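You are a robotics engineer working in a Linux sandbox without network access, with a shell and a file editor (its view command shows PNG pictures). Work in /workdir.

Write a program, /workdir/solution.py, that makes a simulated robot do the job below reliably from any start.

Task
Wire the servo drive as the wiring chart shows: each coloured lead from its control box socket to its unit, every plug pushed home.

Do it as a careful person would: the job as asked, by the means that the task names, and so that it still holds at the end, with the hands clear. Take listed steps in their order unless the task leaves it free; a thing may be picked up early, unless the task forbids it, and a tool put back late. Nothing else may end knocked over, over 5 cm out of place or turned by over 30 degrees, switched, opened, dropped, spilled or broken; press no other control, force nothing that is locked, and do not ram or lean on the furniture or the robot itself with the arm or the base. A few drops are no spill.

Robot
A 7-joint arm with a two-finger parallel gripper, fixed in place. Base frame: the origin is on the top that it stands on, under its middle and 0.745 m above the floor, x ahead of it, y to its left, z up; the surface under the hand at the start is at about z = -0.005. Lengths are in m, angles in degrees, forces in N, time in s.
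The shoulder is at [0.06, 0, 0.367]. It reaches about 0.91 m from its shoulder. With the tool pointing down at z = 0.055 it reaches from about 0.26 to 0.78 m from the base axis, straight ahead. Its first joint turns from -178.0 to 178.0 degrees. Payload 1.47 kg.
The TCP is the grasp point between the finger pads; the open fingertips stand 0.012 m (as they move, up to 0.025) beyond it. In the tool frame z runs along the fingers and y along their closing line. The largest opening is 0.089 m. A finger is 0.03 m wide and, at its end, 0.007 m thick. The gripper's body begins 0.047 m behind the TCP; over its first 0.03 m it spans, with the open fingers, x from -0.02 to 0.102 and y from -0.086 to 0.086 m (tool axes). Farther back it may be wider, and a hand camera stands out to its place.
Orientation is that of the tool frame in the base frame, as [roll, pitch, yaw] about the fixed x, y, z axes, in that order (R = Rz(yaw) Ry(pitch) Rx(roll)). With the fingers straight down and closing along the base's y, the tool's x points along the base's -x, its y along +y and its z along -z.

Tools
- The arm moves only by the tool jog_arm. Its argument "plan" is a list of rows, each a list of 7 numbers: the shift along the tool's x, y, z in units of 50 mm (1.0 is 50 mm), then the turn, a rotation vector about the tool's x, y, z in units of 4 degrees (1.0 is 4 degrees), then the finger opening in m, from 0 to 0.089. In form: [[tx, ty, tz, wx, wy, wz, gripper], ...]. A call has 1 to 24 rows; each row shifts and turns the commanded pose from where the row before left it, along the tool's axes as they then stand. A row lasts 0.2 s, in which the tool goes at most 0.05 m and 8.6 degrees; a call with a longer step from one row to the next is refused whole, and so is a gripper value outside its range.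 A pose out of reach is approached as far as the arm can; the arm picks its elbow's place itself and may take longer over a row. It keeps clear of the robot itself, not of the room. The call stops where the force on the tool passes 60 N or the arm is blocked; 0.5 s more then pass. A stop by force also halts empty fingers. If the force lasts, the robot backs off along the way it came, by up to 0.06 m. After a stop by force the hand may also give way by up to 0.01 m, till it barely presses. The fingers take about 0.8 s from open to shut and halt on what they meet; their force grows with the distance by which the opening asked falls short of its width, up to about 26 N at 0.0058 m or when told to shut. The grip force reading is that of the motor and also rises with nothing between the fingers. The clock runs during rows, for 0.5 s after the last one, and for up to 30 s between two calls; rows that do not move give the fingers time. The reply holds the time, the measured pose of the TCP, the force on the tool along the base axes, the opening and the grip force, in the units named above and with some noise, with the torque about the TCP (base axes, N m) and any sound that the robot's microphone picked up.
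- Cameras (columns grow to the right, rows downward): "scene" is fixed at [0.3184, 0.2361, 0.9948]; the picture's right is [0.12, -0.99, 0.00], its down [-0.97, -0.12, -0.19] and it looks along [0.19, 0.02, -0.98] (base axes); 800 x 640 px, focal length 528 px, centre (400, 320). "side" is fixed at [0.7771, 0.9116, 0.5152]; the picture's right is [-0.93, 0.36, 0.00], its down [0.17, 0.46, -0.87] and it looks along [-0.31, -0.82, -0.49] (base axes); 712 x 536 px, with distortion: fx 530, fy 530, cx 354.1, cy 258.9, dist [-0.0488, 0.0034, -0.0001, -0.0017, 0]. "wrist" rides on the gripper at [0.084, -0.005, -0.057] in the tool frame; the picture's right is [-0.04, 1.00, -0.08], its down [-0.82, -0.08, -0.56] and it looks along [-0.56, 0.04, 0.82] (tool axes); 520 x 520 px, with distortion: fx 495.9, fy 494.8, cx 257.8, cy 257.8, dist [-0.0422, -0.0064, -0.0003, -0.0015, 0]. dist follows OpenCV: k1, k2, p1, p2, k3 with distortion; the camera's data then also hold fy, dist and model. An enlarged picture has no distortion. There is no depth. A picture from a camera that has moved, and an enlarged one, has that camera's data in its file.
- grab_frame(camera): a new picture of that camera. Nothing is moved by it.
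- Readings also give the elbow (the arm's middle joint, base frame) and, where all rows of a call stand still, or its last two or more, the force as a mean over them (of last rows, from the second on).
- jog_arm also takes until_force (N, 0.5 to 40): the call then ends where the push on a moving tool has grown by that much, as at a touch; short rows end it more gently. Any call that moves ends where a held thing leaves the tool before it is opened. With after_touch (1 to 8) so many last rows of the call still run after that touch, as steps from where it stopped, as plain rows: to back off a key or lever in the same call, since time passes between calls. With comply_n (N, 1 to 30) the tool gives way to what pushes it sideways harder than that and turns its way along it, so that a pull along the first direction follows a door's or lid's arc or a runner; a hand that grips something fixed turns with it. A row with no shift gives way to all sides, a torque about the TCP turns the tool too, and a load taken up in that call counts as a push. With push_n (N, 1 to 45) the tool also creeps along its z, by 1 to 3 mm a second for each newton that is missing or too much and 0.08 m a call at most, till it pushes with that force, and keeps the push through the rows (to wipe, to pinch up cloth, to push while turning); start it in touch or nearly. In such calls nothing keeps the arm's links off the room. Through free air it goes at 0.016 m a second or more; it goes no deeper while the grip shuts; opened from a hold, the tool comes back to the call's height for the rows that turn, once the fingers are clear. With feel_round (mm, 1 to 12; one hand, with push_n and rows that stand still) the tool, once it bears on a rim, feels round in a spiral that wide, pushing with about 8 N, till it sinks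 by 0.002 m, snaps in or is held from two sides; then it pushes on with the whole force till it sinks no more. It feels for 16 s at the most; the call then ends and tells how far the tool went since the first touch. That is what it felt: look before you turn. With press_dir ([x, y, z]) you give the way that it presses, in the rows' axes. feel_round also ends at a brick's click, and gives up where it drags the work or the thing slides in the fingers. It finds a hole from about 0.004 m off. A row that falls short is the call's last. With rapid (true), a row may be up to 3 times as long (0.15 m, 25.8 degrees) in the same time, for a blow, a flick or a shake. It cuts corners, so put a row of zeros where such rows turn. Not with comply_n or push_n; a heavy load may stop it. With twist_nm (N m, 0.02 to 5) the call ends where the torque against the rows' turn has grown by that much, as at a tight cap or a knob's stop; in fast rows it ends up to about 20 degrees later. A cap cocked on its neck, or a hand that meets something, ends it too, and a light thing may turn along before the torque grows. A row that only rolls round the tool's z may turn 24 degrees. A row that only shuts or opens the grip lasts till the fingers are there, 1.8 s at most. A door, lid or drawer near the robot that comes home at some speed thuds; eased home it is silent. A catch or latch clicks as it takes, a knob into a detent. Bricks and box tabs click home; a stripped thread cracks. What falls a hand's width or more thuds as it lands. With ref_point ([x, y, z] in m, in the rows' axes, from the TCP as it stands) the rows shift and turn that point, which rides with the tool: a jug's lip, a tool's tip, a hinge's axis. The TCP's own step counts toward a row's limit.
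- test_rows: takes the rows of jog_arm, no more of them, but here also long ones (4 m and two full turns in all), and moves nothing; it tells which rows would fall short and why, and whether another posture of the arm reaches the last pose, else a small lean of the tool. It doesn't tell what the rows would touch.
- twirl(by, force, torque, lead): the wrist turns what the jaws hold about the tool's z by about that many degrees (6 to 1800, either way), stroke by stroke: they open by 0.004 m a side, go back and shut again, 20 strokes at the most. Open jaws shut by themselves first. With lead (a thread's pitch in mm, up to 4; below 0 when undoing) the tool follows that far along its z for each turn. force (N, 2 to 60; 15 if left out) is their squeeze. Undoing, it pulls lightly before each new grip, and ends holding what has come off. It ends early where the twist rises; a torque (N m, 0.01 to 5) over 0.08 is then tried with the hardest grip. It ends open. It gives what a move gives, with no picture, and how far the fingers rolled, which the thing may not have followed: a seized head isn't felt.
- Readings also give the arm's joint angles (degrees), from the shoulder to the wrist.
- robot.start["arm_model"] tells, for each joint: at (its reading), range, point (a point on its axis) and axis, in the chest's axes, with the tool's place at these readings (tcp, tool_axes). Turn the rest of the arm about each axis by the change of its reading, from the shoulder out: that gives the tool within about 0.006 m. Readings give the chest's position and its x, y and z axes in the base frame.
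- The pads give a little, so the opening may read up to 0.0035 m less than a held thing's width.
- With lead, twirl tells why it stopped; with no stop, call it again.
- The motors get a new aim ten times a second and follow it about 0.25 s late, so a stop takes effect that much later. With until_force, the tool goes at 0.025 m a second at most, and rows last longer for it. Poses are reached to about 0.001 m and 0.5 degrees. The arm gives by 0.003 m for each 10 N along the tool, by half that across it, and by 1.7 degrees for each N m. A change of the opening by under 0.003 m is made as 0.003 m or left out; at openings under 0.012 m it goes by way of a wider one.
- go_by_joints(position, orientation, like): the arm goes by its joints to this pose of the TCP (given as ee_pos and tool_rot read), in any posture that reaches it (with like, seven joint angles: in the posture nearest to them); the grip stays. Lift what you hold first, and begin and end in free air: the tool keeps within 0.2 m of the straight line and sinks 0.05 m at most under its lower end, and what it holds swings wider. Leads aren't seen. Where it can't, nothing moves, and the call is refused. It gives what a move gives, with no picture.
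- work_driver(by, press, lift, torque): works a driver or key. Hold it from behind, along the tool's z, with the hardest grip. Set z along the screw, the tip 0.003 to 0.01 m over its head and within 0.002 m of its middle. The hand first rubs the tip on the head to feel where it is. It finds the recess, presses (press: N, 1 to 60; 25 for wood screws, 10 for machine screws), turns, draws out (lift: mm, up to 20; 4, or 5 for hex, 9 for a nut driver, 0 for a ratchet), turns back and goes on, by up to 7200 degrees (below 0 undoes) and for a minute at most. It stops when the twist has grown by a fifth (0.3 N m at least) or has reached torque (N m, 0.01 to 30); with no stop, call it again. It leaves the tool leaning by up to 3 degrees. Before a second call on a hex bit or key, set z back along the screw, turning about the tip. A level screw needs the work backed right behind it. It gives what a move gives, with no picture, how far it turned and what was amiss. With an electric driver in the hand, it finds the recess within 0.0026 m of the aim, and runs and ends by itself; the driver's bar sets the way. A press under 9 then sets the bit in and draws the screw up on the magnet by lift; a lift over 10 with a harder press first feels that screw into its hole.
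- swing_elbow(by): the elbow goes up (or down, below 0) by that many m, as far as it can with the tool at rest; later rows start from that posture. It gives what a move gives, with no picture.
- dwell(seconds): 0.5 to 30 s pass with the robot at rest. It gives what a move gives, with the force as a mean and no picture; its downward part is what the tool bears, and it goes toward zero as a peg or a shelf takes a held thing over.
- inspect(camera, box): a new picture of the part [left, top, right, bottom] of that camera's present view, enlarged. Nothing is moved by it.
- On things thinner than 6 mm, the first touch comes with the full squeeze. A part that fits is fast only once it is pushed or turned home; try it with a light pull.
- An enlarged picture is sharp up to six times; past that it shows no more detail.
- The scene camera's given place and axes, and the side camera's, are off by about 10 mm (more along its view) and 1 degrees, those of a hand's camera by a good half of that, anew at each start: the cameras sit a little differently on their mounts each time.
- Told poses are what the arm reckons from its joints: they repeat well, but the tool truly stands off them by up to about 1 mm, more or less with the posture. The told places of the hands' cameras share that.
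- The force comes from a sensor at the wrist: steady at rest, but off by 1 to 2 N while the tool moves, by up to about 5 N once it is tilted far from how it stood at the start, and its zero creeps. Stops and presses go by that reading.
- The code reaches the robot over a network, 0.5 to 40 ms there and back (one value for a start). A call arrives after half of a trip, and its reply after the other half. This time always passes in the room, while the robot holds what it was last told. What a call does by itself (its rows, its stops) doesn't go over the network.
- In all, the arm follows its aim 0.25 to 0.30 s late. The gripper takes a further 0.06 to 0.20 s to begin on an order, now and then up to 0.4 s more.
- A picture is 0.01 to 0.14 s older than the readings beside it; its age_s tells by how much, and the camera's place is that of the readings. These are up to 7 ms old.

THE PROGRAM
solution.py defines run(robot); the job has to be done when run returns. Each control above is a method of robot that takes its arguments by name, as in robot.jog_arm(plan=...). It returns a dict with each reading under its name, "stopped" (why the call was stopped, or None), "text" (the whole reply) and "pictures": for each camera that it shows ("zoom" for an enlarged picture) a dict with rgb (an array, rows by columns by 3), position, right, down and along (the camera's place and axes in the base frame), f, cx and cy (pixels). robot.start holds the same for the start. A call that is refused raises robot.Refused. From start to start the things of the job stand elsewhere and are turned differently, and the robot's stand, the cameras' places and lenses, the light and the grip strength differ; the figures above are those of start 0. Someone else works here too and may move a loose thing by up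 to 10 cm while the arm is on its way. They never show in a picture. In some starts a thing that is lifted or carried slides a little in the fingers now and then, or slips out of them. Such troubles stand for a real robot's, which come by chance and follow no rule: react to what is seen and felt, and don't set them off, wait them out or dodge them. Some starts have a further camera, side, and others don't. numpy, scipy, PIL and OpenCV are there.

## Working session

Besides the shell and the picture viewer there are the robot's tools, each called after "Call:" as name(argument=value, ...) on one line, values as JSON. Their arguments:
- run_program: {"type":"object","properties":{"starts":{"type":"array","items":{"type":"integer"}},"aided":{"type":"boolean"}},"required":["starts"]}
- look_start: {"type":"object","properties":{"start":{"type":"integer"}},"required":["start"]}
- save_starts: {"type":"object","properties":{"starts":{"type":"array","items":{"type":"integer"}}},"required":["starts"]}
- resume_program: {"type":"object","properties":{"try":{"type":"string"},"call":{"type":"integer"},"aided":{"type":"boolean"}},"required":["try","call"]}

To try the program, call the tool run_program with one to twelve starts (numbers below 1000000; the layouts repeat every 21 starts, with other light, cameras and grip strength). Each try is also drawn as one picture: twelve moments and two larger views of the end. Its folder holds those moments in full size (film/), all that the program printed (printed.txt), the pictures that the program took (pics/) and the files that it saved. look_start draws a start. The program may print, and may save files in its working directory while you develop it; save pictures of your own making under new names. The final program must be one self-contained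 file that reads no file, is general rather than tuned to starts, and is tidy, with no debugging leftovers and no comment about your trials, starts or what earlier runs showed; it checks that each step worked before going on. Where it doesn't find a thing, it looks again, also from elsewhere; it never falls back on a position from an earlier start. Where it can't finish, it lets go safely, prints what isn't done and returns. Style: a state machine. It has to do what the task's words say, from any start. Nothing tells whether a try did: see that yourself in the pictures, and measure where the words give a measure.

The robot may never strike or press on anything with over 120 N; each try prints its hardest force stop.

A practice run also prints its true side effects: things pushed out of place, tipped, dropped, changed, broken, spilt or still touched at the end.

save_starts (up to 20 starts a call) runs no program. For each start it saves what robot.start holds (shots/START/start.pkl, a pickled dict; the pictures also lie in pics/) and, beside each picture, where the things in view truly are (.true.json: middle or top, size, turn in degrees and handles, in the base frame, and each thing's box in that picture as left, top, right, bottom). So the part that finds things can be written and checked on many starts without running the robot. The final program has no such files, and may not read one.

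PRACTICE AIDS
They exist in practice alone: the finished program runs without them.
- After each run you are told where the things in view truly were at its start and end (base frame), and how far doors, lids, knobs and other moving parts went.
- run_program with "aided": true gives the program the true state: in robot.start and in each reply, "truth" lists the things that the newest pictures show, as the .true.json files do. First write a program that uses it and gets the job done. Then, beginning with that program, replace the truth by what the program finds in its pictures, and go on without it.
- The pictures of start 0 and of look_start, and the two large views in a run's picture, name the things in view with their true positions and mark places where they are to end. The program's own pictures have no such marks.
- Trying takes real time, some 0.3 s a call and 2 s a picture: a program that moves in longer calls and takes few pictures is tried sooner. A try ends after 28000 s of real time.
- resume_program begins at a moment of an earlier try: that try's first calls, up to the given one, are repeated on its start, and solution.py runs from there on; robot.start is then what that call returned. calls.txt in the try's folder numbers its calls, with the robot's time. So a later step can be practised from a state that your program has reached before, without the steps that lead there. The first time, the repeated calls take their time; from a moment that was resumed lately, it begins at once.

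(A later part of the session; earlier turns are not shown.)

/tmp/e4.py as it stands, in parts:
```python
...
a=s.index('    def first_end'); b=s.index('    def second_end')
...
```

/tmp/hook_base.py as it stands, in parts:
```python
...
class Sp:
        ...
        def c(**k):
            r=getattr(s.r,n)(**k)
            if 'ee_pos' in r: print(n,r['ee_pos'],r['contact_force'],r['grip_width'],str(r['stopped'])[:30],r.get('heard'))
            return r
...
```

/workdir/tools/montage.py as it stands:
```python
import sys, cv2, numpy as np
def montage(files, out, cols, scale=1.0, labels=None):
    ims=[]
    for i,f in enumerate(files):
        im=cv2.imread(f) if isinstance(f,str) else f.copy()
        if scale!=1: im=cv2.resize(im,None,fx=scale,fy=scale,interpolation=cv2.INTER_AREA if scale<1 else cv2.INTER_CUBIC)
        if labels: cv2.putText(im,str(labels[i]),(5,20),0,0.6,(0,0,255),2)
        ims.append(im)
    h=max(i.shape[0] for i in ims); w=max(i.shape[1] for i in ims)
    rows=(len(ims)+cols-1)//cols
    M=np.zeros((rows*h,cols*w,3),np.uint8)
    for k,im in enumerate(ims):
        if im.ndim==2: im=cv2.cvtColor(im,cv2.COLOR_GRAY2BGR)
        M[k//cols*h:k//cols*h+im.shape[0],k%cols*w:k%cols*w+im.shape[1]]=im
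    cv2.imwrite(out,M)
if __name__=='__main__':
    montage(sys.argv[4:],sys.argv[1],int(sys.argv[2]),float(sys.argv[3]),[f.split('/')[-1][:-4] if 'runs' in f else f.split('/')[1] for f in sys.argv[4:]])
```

View /workdir/runs/045_start4218/film.png

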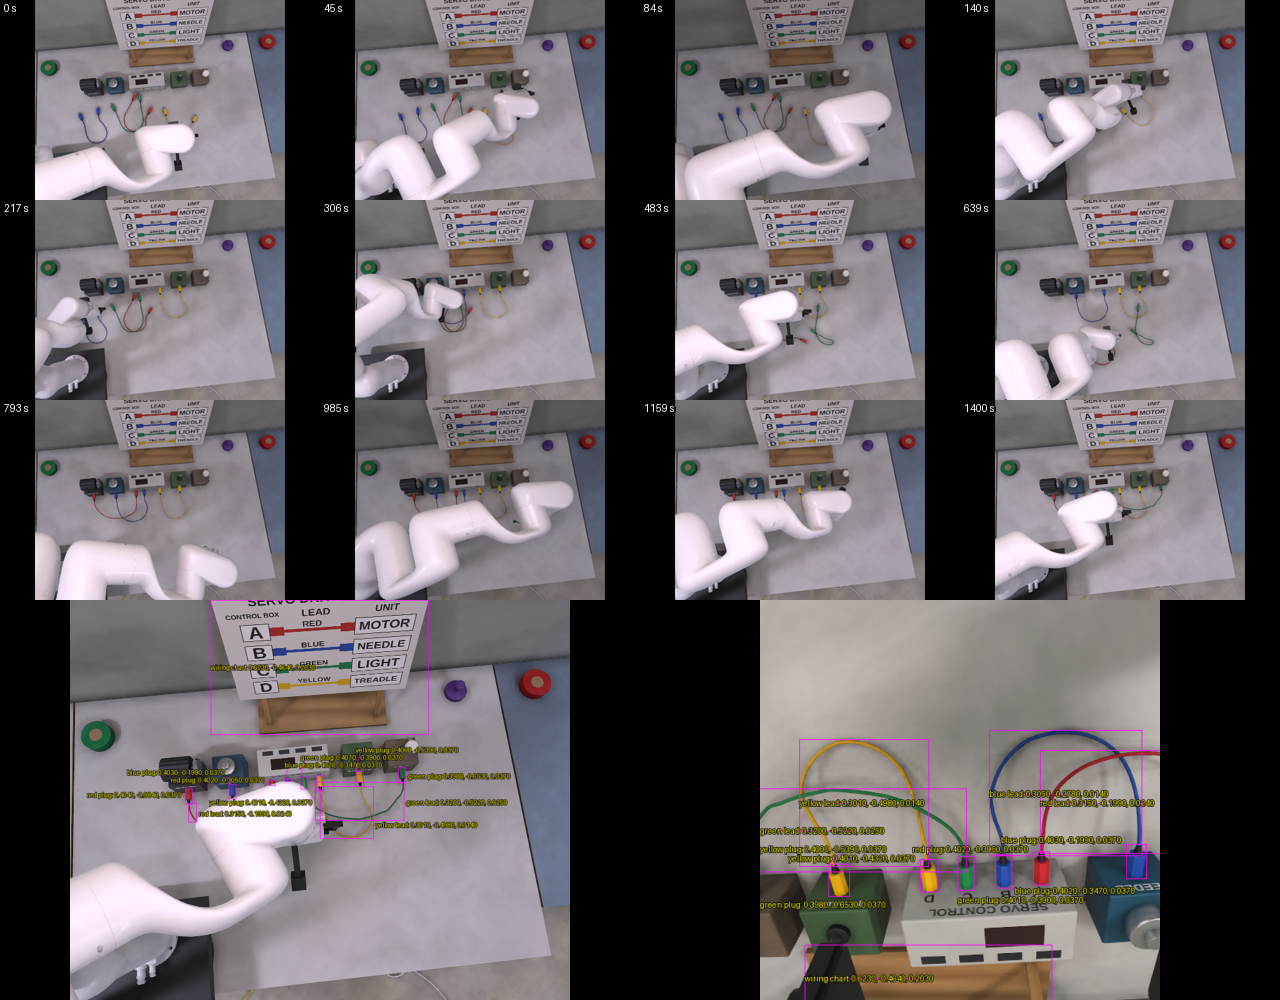

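```bash
cd /workdir; ls runs/045_start4218/pics/*.png | sed -n 36,71p | tr '\n' ' ' > /tmp/l; python tools/montage.py /tmp/m.png 6 0.45 $(cat /tmp/l)
```

```text
(no output)
```

View /tmp/m.png

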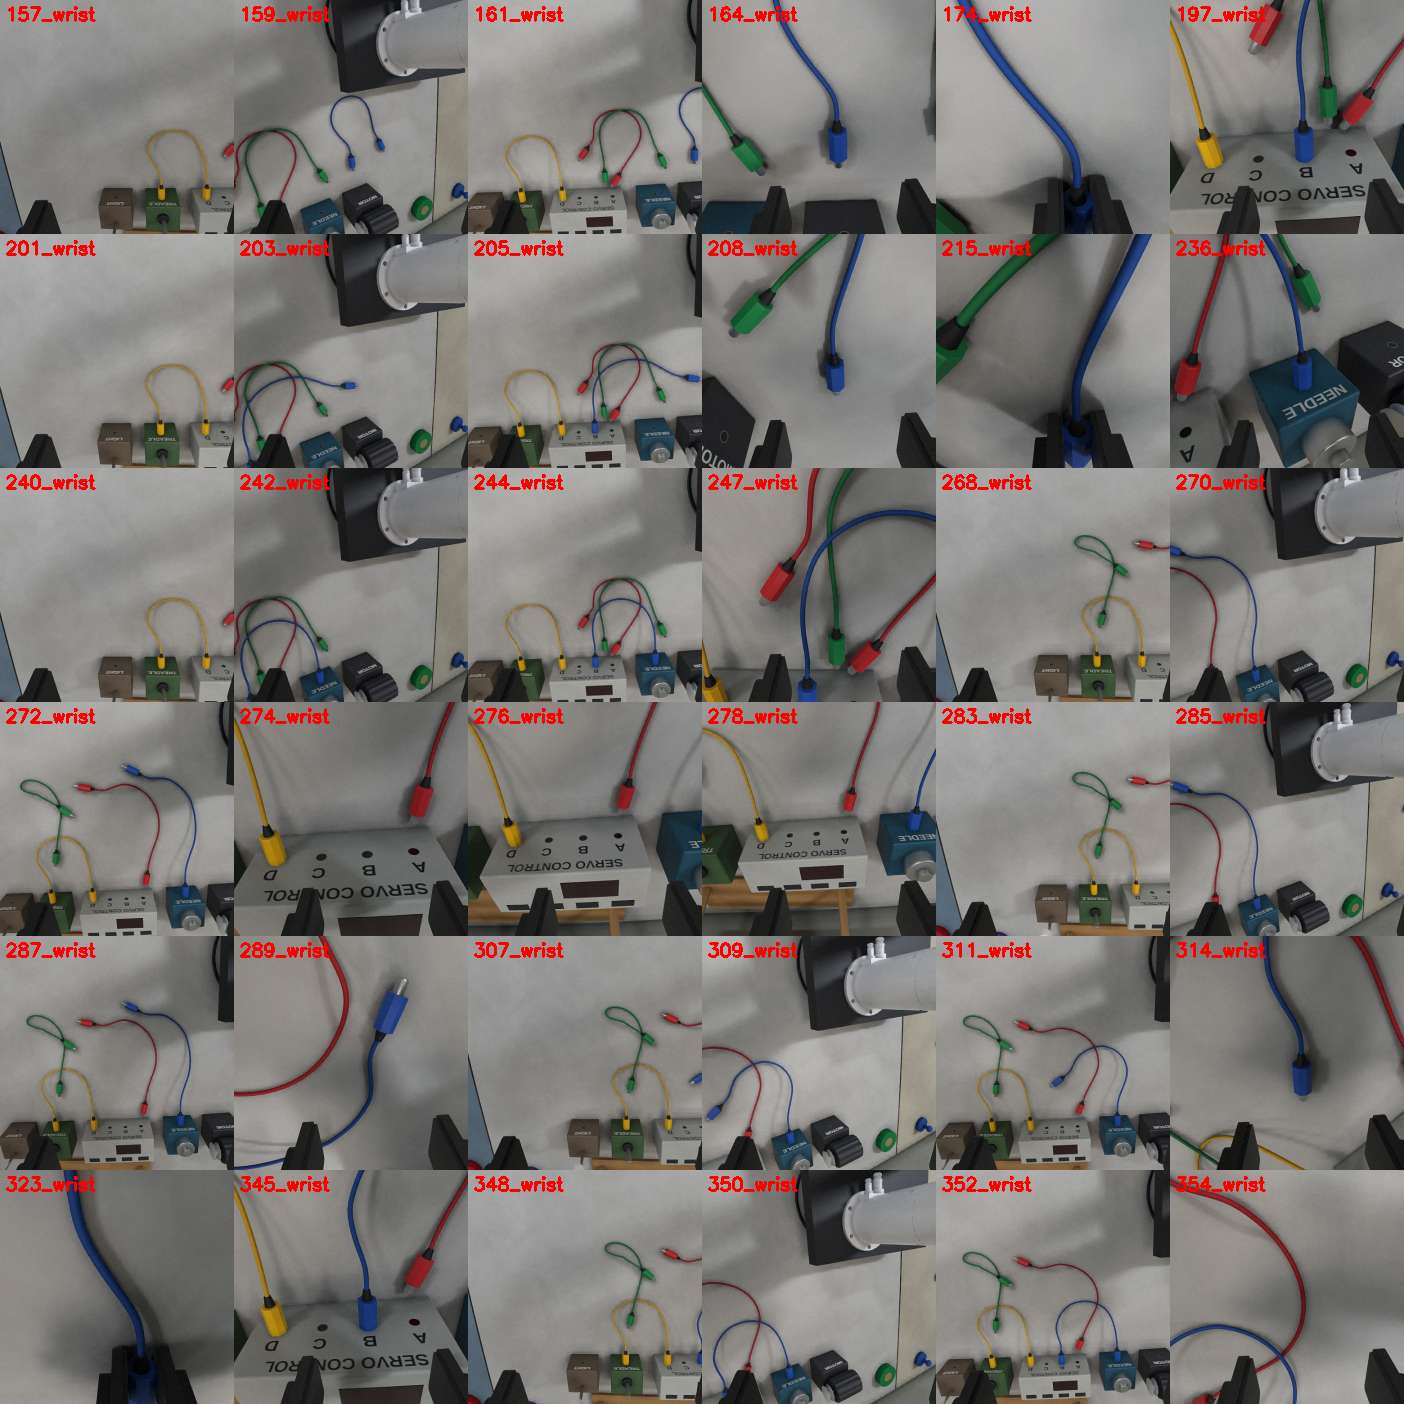

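Call:
run_program(starts=[4201,4203,4205,4207,4209,4211,4213,4215,4217,4219])

```text
start 4201: the program ran to its end; ended at 957 s after 504 calls; force stops 0; side effects: none; picture: runs/046_start4201/film.png
truly, at the start (base frame, m): red lead middle [0.222, -0.541, -0.002]; red plug middle [0.324, -0.445, 0.004], turned -63.0 degrees; red plug middle [0.318, -0.588, 0.004], turned -72.0 degrees; blue lead middle [0.237, -0.256, -0.002]; blue plug middle [0.309, -0.165, 0.004], turned -52.0 degrees; blue plug middle [0.35, -0.245, 0.004], turned -61.0 degrees; green lead middle [0.192, -0.436, -0.002]; green plug middle [0.249, -0.35, 0.004], turned -52.0 degrees; green plug middle [0.285, -0.379, 0.004], turned -34.0 degrees; yellow lead middle [0.195, -0.67, -0.002]; yellow plug middle [0.297, -0.684, 0.004], turned -135.0 degrees; yellow plug middle [0.272, -0.765, 0.004], turned -120.0 degrees; wiring chart middle [0.539, -0.578, 0.21], turned -89.0 degrees
truly, at the end (base frame, m): red lead middle [0.26, -0.276, 0.025]; red plug middle [0.359, -0.174, 0.04], turned -94.0 degrees; red plug middle [0.345, -0.394, 0.04], turned -94.0 degrees; blue lead middle [0.248, -0.353, 0.017]; blue plug middle [0.352, -0.289, 0.04], turned -94.0 degrees; blue plug middle [0.342, -0.437, 0.04], turned -94.0 degrees; green lead middle [0.249, -0.607, 0.028]; green plug middle [0.339, -0.48, 0.04], turned -93.0 degrees; green plug middle [0.322, -0.743, 0.04], turned -94.0 degrees; yellow lead middle [0.231, -0.57, 0.017]; yellow plug middle [0.336, -0.523, 0.04], turned -94.0 degrees; yellow plug middle [0.329, -0.628, 0.039], turned -94.0 degrees; wiring chart middle [0.539, -0.578, 0.21], turned -89.0 degrees
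All four leads are wired.

start 4203: the program ran to its end; ended at 897 s after 492 calls; force stops 0; side effects: none; picture: runs/046_start4203/film.png
truly, at the start (base frame, m): red lead middle [0.234, -0.528, 0.003]; red plug middle [0.337, -0.466, 0.007], turned -87.0 degrees; red plug middle [0.341, -0.585, 0.007], turned -90.0 degrees; blue lead middle [0.221, -0.239, 0.001]; blue plug middle [0.322, -0.157, 0.007], turned -89.0 degrees; blue plug middle [0.319, -0.346, 0.007], turned -116.0 degrees; green lead middle [0.215, -0.48, 0.003]; green plug middle [0.319, -0.425, 0.007], turned -100.0 degrees; green plug middle [0.315, -0.562, 0.007], turned -97.0 degrees; yellow lead middle [0.145, -0.551, 0.004]; yellow plug middle [0.249, -0.502, 0.008], turned -107.0 degrees; yellow plug middle [0.236, -0.661, 0.007], turned -119.0 degrees; wiring chart middle [0.583, -0.422, 0.218], turned -91.0 degrees
truly, at the end (base frame, m): red lead middle [0.291, -0.249, 0.027]; red plug middle [0.387, -0.145, 0.044], turned -93.0 degrees; red plug middle [0.379, -0.364, 0.043], turned -93.0 degrees; blue lead middle [0.281, -0.33, 0.021]; blue plug middle [0.383, -0.26, 0.044], turned -93.0 degrees; blue plug middle [0.377, -0.408, 0.044], turned -93.0 degrees; green lead middle [0.289, -0.583, 0.035]; green plug middle [0.375, -0.452, 0.044], turned -92.0 degrees; green plug middle [0.366, -0.715, 0.044], turned -93.0 degrees; yellow lead middle [0.27, -0.555, 0.021]; yellow plug middle [0.374, -0.496, 0.043], turned -92.0 degrees; yellow plug middle [0.37, -0.6, 0.044], turned -92.0 degrees; wiring chart middle [0.583, -0.422, 0.218], turned -91.0 degrees
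All four leads are wired.

start 4205: the program ran to its end; ended at 877 s after 486 calls; force stops 0; side effects: none; picture: runs/046_start4205/film.png
truly, at the start (base frame, m): red lead middle [0.244, -0.536, -0.006]; red plug middle [0.337, -0.459, -0.001], turned -80.0 degrees; red plug middle [0.358, -0.577, -0.001], turned -80.0 degrees; blue lead middle [0.236, -0.205, -0.006]; blue plug middle [0.3, -0.136, -0.001], turned -50.0 degrees; blue plug middle [0.352, -0.172, -0.001], turned -56.0 degrees; green lead middle [0.258, -0.311, -0.005]; green plug middle [0.341, -0.267, -0.001], turned -109.0 degrees; green plug middle [0.379, -0.382, -0.001], turned -104.0 degrees; yellow lead middle [0.26, -0.586, -0.005]; yellow plug middle [0.347, -0.52, -0.001], turned -93.0 degrees; yellow plug middle [0.379, -0.658, -0.001], turned -105.0 degrees; wiring chart middle [0.626, -0.467, 0.206], turned -85.0 degrees
truly, at the end (base frame, m): red lead middle [0.315, -0.25, 0.018]; red plug middle [0.398, -0.132, 0.035], turned -85.0 degrees; red plug middle [0.416, -0.351, 0.036], turned -86.0 degrees; blue lead middle [0.314, -0.319, 0.012]; blue plug middle [0.408, -0.247, 0.036], turned -85.0 degrees; blue plug middle [0.419, -0.394, 0.035], turned -86.0 degrees; green lead middle [0.352, -0.576, 0.023]; green plug middle [0.423, -0.438, 0.035], turned -85.0 degrees; green plug middle [0.444, -0.7, 0.036], turned -86.0 degrees; yellow lead middle [0.329, -0.544, 0.013]; yellow plug middle [0.426, -0.481, 0.036], turned -86.0 degrees; yellow plug middle [0.435, -0.586, 0.036], turned -86.0 degrees; wiring chart middle [0.626, -0.467, 0.206], turned -85.0 degrees
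All four leads are wired.

start 4207: the program ran to its end; ended at 917 s after 482 calls; force stops 0; side effects: none; picture: runs/046_start4207/film.png
truly, at the start (base frame, m): red lead middle [0.22, -0.475, -0.007]; red plug middle [0.323, -0.444, -0.002], turned -123.0 degrees; red plug middle [0.305, -0.576, -0.002], turned -99.0 degrees; blue lead middle [0.21, -0.133, -0.007]; blue plug middle [0.312, -0.152, -0.002], turned -140.0 degrees; blue plug middle [0.273, -0.238, -0.002], turned -121.0 degrees; green lead middle [0.244, -0.46, -0.006]; green plug middle [0.319, -0.352, -0.002], turned -63.0 degrees; green plug middle [0.363, -0.538, -0.002], turned -102.0 degrees; yellow lead middle [0.195, -0.592, -0.007]; yellow plug middle [0.313, -0.629, -0.002], turned -120.0 degrees; yellow plug middle [0.248, -0.669, -0.002], turned -108.0 degrees
truly, at the end (base frame, m): red lead middle [0.292, -0.228, 0.017]; red plug middle [0.382, -0.119, 0.033], turned -90.0 degrees; red plug middle [0.383, -0.341, 0.033], turned -90.0 degrees; blue lead middle [0.284, -0.307, 0.011]; blue plug middle [0.382, -0.234, 0.033], turned -89.0 degrees; blue plug middle [0.383, -0.383, 0.033], turned -90.0 degrees; green lead middle [0.304, -0.557, 0.022]; green plug middle [0.383, -0.424, 0.033], turned -90.0 degrees; green plug middle [0.385, -0.688, 0.033], turned -91.0 degrees; yellow lead middle [0.283, -0.517, 0.011]; yellow plug middle [0.384, -0.466, 0.033], turned -89.0 degrees; yellow plug middle [0.384, -0.573, 0.033], turned -90.0 degrees; wiring chart middle [0.601, -0.441, 0.182], turned -91.0 degrees
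All four leads are wired.

start 4209: the program ran to its end; ended at 907 s after 499 calls; force stops 0; side effects: none; picture: runs/046_start4209/film.png
truly, at the start (base frame, m): red lead middle [0.095, -0.406, -0.005]; red plug middle [0.181, -0.368, -0.001], turned -121.0 degrees; red plug middle [0.205, -0.492, -0.001], turned -111.0 degrees; blue lead middle [0.117, -0.175, -0.006]; blue plug middle [0.23, -0.133, -0.001], turned -93.0 degrees; blue plug middle [0.212, -0.23, -0.001], turned -90.0 degrees; green lead middle [0.026, -0.349, -0.006]; green plug middle [0.133, -0.279, -0.001], turned -85.0 degrees; green plug middle [0.121, -0.385, -0.001], turned -68.0 degrees; yellow lead middle [0.011, -0.635, -0.006]; yellow plug middle [0.113, -0.603, -0.001], turned -93.0 degrees; yellow plug middle [0.114, -0.698, -0.001], turned -111.0 degrees; wiring chart middle [0.454, -0.455, 0.203], turned -97.0 degrees
truly, at the end (base frame, m): red lead middle [0.174, -0.293, 0.019]; red plug middle [0.276, -0.193, 0.035], turned -97.0 degrees; red plug middle [0.251, -0.414, 0.034], turned -97.0 degrees; blue lead middle [0.157, -0.369, 0.012]; blue plug middle [0.263, -0.307, 0.034], turned -97.0 degrees; blue plug middle [0.247, -0.456, 0.034], turned -97.0 degrees; green lead middle [0.148, -0.621, 0.023]; green plug middle [0.242, -0.497, 0.034], turned -97.0 degrees; green plug middle [0.213, -0.76, 0.034], turned -97.0 degrees; yellow lead middle [0.131, -0.582, 0.012]; yellow plug middle [0.237, -0.539, 0.034], turned -98.0 degrees; yellow plug middle [0.226, -0.646, 0.034], turned -97.0 degrees; wiring chart middle [0.454, -0.455, 0.203], turned -97.0 degrees
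All four leads are wired.

start 4211: the program ran to its end; ended at 980 s after 510 calls; force stops 0; side effects: none; picture: runs/046_start4211/film.png
truly, at the start (base frame, m): red lead middle [0.438, 0.073, 0.002]; red plug middle [0.531, 0.044, 0.006], turned -176.0 degrees; red plug middle [0.444, -0.068, 0.006], turned -143.0 degrees; blue lead middle [0.648, 0.373, 0.0]; blue plug middle [0.739, 0.309, 0.006], turned -157.0 degrees; blue plug middle [0.65, 0.249, 0.006], turned -153.0 degrees; green lead middle [0.561, 0.166, 0.0]; green plug middle [0.666, 0.123, 0.006], turned -144.0 degrees; green plug middle [0.582, 0.04, 0.006], turned -148.0 degrees; yellow lead middle [0.368, 0.051, 0.0]; yellow plug middle [0.455, -0.039, 0.006], turned -150.0 degrees; yellow plug middle [0.354, -0.05, 0.006], turned -138.0 degrees
truly, at the end (base frame, m): red lead middle [0.688, 0.193, 0.023]; red plug middle [0.83, 0.196, 0.042], turned -139.0 degrees; red plug middle [0.665, 0.051, 0.042], turned -138.0 degrees; blue lead middle [0.621, 0.145, 0.02]; blue plug middle [0.743, 0.12, 0.043], turned -139.0 degrees; blue plug middle [0.632, 0.023, 0.043], turned -138.0 degrees; green lead middle [0.447, -0.032, 0.03]; green plug middle [0.599, -0.007, 0.043], turned -138.0 degrees; green plug middle [0.402, -0.18, 0.043], turned -138.0 degrees; yellow lead middle [0.465, 0.011, 0.019]; yellow plug middle [0.566, -0.035, 0.042], turned -139.0 degrees; yellow plug middle [0.488, -0.104, 0.042], turned -138.0 degrees; wiring chart middle [0.723, -0.153, 0.193], turned -141.0 degrees
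All four leads are wired.

start 4213: the program ran to its end; ended at 947 s after 528 calls; force stops 0; side effects: none; picture: runs/046_start4213/film.png
truly, at the start (base frame, m): red lead middle [0.18, -0.447, -0.003]; red plug middle [0.242, -0.354, 0.003], turned -51.0 degrees; red plug middle [0.306, -0.451, 0.003], turned -71.0 degrees; blue lead middle [0.157, -0.173, -0.002]; blue plug middle [0.263, -0.106, 0.003], turned -95.0 degrees; blue plug middle [0.251, -0.275, 0.003], turned -111.0 degrees; green lead middle [0.222, -0.283, -0.003]; green plug middle [0.313, -0.186, 0.003], turned -46.0 degrees; green plug middle [0.314, -0.297, 0.003], turned -51.0 degrees; yellow lead middle [0.14, -0.554, -0.003]; yellow plug middle [0.237, -0.501, 0.003], turned -89.0 degrees; yellow plug middle [0.248, -0.574, 0.003], turned -81.0 degrees; wiring chart middle [0.592, -0.45, 0.195], turned -88.0 degrees
truly, at the end (base frame, m): red lead middle [0.306, -0.218, 0.024]; red plug middle [0.4, -0.113, 0.039], turned -91.0 degrees; red plug middle [0.396, -0.333, 0.038], turned -91.0 degrees; blue lead middle [0.297, -0.299, 0.016]; blue plug middle [0.398, -0.227, 0.039], turned -91.0 degrees; blue plug middle [0.395, -0.376, 0.038], turned -92.0 degrees; green lead middle [0.311, -0.549, 0.027]; green plug middle [0.394, -0.419, 0.038], turned -92.0 degrees; green plug middle [0.389, -0.682, 0.038], turned -92.0 degrees; yellow lead middle [0.292, -0.519, 0.016]; yellow plug middle [0.394, -0.461, 0.038], turned -92.0 degrees; yellow plug middle [0.392, -0.567, 0.038], turned -91.0 degrees; wiring chart middle [0.592, -0.45, 0.195], turned -88.0 degrees
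All four leads are wired.

start 4215: the program ran to its end; ended at 872 s after 459 calls; force stops 0; side effects: none; picture: runs/046_start4215/film.png
truly, at the start (base frame, m): red lead middle [0.144, -0.553, 0.002]; red plug middle [0.197, -0.481, 0.008], turned -81.0 degrees; red plug middle [0.283, -0.59, 0.008], turned -117.0 degrees; blue lead middle [0.138, -0.294, 0.003]; blue plug middle [0.248, -0.188, 0.008], turned -69.0 degrees; blue plug middle [0.218, -0.365, 0.008], turned -62.0 degrees; green lead middle [0.22, -0.365, 0.002]; green plug middle [0.343, -0.351, 0.008], turned -117.0 degrees; green plug middle [0.289, -0.458, 0.008], turned -117.0 degrees; yellow lead middle [0.242, -0.605, 0.003]; yellow plug middle [0.311, -0.704, 0.008], turned -177.0 degrees; yellow plug middle [0.191, -0.712, 0.008], turned -172.0 degrees; wiring chart middle [0.525, -0.426, 0.198], turned -104.0 degrees
truly, at the end (base frame, m): red lead middle [0.261, -0.305, 0.025]; red plug middle [0.361, -0.199, 0.042], turned -95.0 degrees; red plug middle [0.341, -0.421, 0.042], turned -96.0 degrees; blue lead middle [0.246, -0.373, 0.02]; blue plug middle [0.351, -0.313, 0.042], turned -95.0 degrees; blue plug middle [0.337, -0.462, 0.042], turned -95.0 degrees; green lead middle [0.242, -0.631, 0.031]; green plug middle [0.334, -0.504, 0.042], turned -95.0 degrees; green plug middle [0.311, -0.767, 0.042], turned -96.0 degrees; yellow lead middle [0.224, -0.591, 0.02]; yellow plug middle [0.33, -0.545, 0.042], turned -95.0 degrees; yellow plug middle [0.321, -0.652, 0.042], turned -95.0 degrees; wiring chart middle [0.525, -0.426, 0.198], turned -104.0 degrees
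All four leads are wired.

start 4217: the program ran to its end; ended at 867 s after 477 calls; force stops 0; side effects: none; picture: runs/046_start4217/film.png
truly, at the start (base frame, m): red lead middle [0.169, -0.448, -0.003]; red plug middle [0.267, -0.422, 0.002], turned -131.0 degrees; red plug middle [0.26, -0.54, 0.002], turned -106.0 degrees; blue lead middle [0.122, -0.255, -0.003]; blue plug middle [0.236, -0.276, 0.002], turned -126.0 degrees; blue plug middle [0.194, -0.314, 0.002], turned -95.0 degrees; green lead middle [0.266, -0.394, -0.002]; green plug middle [0.377, -0.363, 0.002], turned -99.0 degrees; green plug middle [0.34, -0.495, 0.002], turned -113.0 degrees; yellow lead middle [0.202, -0.636, -0.003]; yellow plug middle [0.333, -0.629, 0.002], turned -110.0 degrees; yellow plug middle [0.257, -0.73, 0.002], turned -113.0 degrees
truly, at the end (base frame, m): red lead middle [0.281, -0.296, 0.02]; red plug middle [0.364, -0.179, 0.037], turned -87.0 degrees; red plug middle [0.377, -0.401, 0.037], turned -87.0 degrees; blue lead middle [0.276, -0.373, 0.015]; blue plug middle [0.371, -0.294, 0.037], turned -86.0 degrees; blue plug middle [0.38, -0.443, 0.036], turned -87.0 degrees; green lead middle [0.314, -0.618, 0.027]; green plug middle [0.382, -0.484, 0.037], turned -87.0 degrees; green plug middle [0.398, -0.748, 0.037], turned -86.0 degrees; yellow lead middle [0.287, -0.587, 0.015]; yellow plug middle [0.385, -0.525, 0.036], turned -87.0 degrees; yellow plug middle [0.391, -0.633, 0.037], turned -87.0 degrees; wiring chart middle [0.597, -0.486, 0.206], turned -87.0 degrees
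All four leads are wired.

start 4219: the program ran to its end; ended at 919 s after 490 calls; force stops 0; side effects: none; picture: runs/046_start4219/film.png
truly, at the start (base frame, m): red lead middle [0.201, -0.417, -0.004]; red plug middle [0.31, -0.351, 0.001], turned -91.0 degrees; red plug middle [0.296, -0.509, 0.001], turned -110.0 degrees; blue lead middle [0.22, -0.165, -0.005]; blue plug middle [0.298, -0.095, 0.001], turned -84.0 degrees; blue plug middle [0.34, -0.169, 0.001], turned -71.0 degrees; green lead middle [0.224, -0.382, -0.005]; green plug middle [0.34, -0.324, 0.001], turned -85.0 degrees; green plug middle [0.317, -0.428, 0.001], turned -81.0 degrees; yellow lead middle [0.15, -0.611, -0.005]; yellow plug middle [0.25, -0.558, 0.001], turned -98.0 degrees; yellow plug middle [0.258, -0.671, 0.001], turned -89.0 degrees; wiring chart middle [0.587, -0.393, 0.185], turned -85.0 degrees
truly, at the end (base frame, m): red lead middle [0.297, -0.275, 0.022]; red plug middle [0.378, -0.156, 0.037], turned -85.0 degrees; red plug middle [0.4, -0.373, 0.037], turned -85.0 degrees; blue lead middle [0.298, -0.353, 0.014]; blue plug middle [0.39, -0.27, 0.037], turned -85.0 degrees; blue plug middle [0.404, -0.417, 0.037], turned -85.0 degrees; green lead middle [0.341, -0.601, 0.026]; green plug middle [0.409, -0.461, 0.037], turned -85.0 degrees; green plug middle [0.435, -0.723, 0.037], turned -85.0 degrees; yellow lead middle [0.316, -0.569, 0.015]; yellow plug middle [0.413, -0.505, 0.037], turned -84.0 degrees; yellow plug middle [0.423, -0.608, 0.037], turned -84.0 degrees; wiring chart middle [0.587, -0.393, 0.185], turned -85.0 degrees
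All four leads are wired.
```

```bash
cd /workdir; md5sum solution.py runs/045_start4200/solution.py runs/046_start4219/solution.py; grep -c -E "pickle|truth|imwrite|development" solution.py; cat runs/04[56]_*/printed.txt | sort | uniq -c; python - <<'E'
import numpy as np
R={4201:[(.359,-.174),(.345,-.394),(.352,-.289),(.342,-.437),(.339,-.48),(.322,-.743),(.336,-.523),(.329,-.628)],
4203:[(.387,-.145),(.379,-.364),(.383,-.26),(.377,-.408),(.375,-.452),(.366,-.715),(.374,-.496),(.37,-.6)],
4205:[(.398,-.132),(.416,-.351),(.408,-.247),(.419,-.394),(.423,-.438),(.444,-.7),(.426,-.481),(.435,-.586)],
4207:[(.382,-.119),(.383,-.341),(.382,-.234),(.383,-.383),(.383,-.424),(.385,-.688),(.384,-.466),(.384,-.573)],
4209:[(.276,-.193),(.251,-.414),(.263,-.307),(.247,-.456),(.242,-.497),(.213,-.76),(.237,-.539),(.226,-.646)],
4211:[(.83,.196),(.665,.051),(.743,.12),(.632,.023),(.599,-.007),(.402,-.18),(.566,-.035),(.488,-.104)],
4213:[(.4,-.113),(.396,-.333),(.398,-.227),(.395,-.376),(.394,-.419),(.389,-.682),(.394,-.461),(.392,-.567)],
4215:[(.361,-.199),(.341,-.421),(.351,-.313),(.337,-.462),(.334,-.504),(.311,-.767),(.33,-.545),(.321,-.652)],
4217:[(.364,-.179),(.377,-.401),(.371,-.294),(.38,-.443),(.382,-.484),(.398,-.748),(.385,-.525),(.391,-.633)],
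4219:[(.378,-.156),(.4,-.373),(.39,-.27),(.404,-.417),(.409,-.461),(.435,-.723),(.413,-.505),(.423,-.608)]}
for s,p in R.items():
    p=np.array(p); c=p-p.mean(0); v=np.linalg.svd(c)[2]; a=c@v[0]; a*=-np.sign(a[0])
    print(s,(a*1000).round(), 'off line',abs(c@v[1]*1000).max().round(1))
E
```

```text
0bdc95bdb641e369ab14f8c82c48ba39  solution.py
0bdc95bdb641e369ab14f8c82c48ba39  runs/045_start4200/solution.py
0bdc95bdb641e369ab14f8c82c48ba39  runs/046_start4219/solution.py
0
     21 All four leads are wired.
      2 approach: the lead is not where it was, or can't be gripped
      1 lay_out: the fingers don't hold the lead
      1 lay_out: the lead has caught on something
      1 push_home: the pin is not in the hole
      1 survey: the blue plug is not seen in its socket
4201 [-285.  -65. -170.  -22.   22.  285.   65.  170.] off line 0.3
4203 [-285.  -66. -170.  -22.   22.  285.   66.  170.] off line 0.6
4205 [-285.  -65. -170.  -22.   22.  285.   65.  170.] off line 0.5
4207 [-285.  -63. -170.  -21.   20.  285.   63.  170.] off line 0.4
4209 [-285.  -63. -171.  -21.   21.  285.   63.  170.] off line 0.5
4211 [-285.  -65. -170.  -22.   22.  285.   66.  170.] off line 0.5
4213 [-284.  -64. -170.  -21.   22.  285.   64.  170.] off line 0.4
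4215 [-285.  -62. -171.  -21.   21.  285.   62.  170.] off line 0.6
4217 [-285.  -63. -170.  -20.   21.  285.   62.  170.] off line 0.3
4219 [-285.  -66. -170.  -22.   22.  285.   66.  170.] off line 0.4
```

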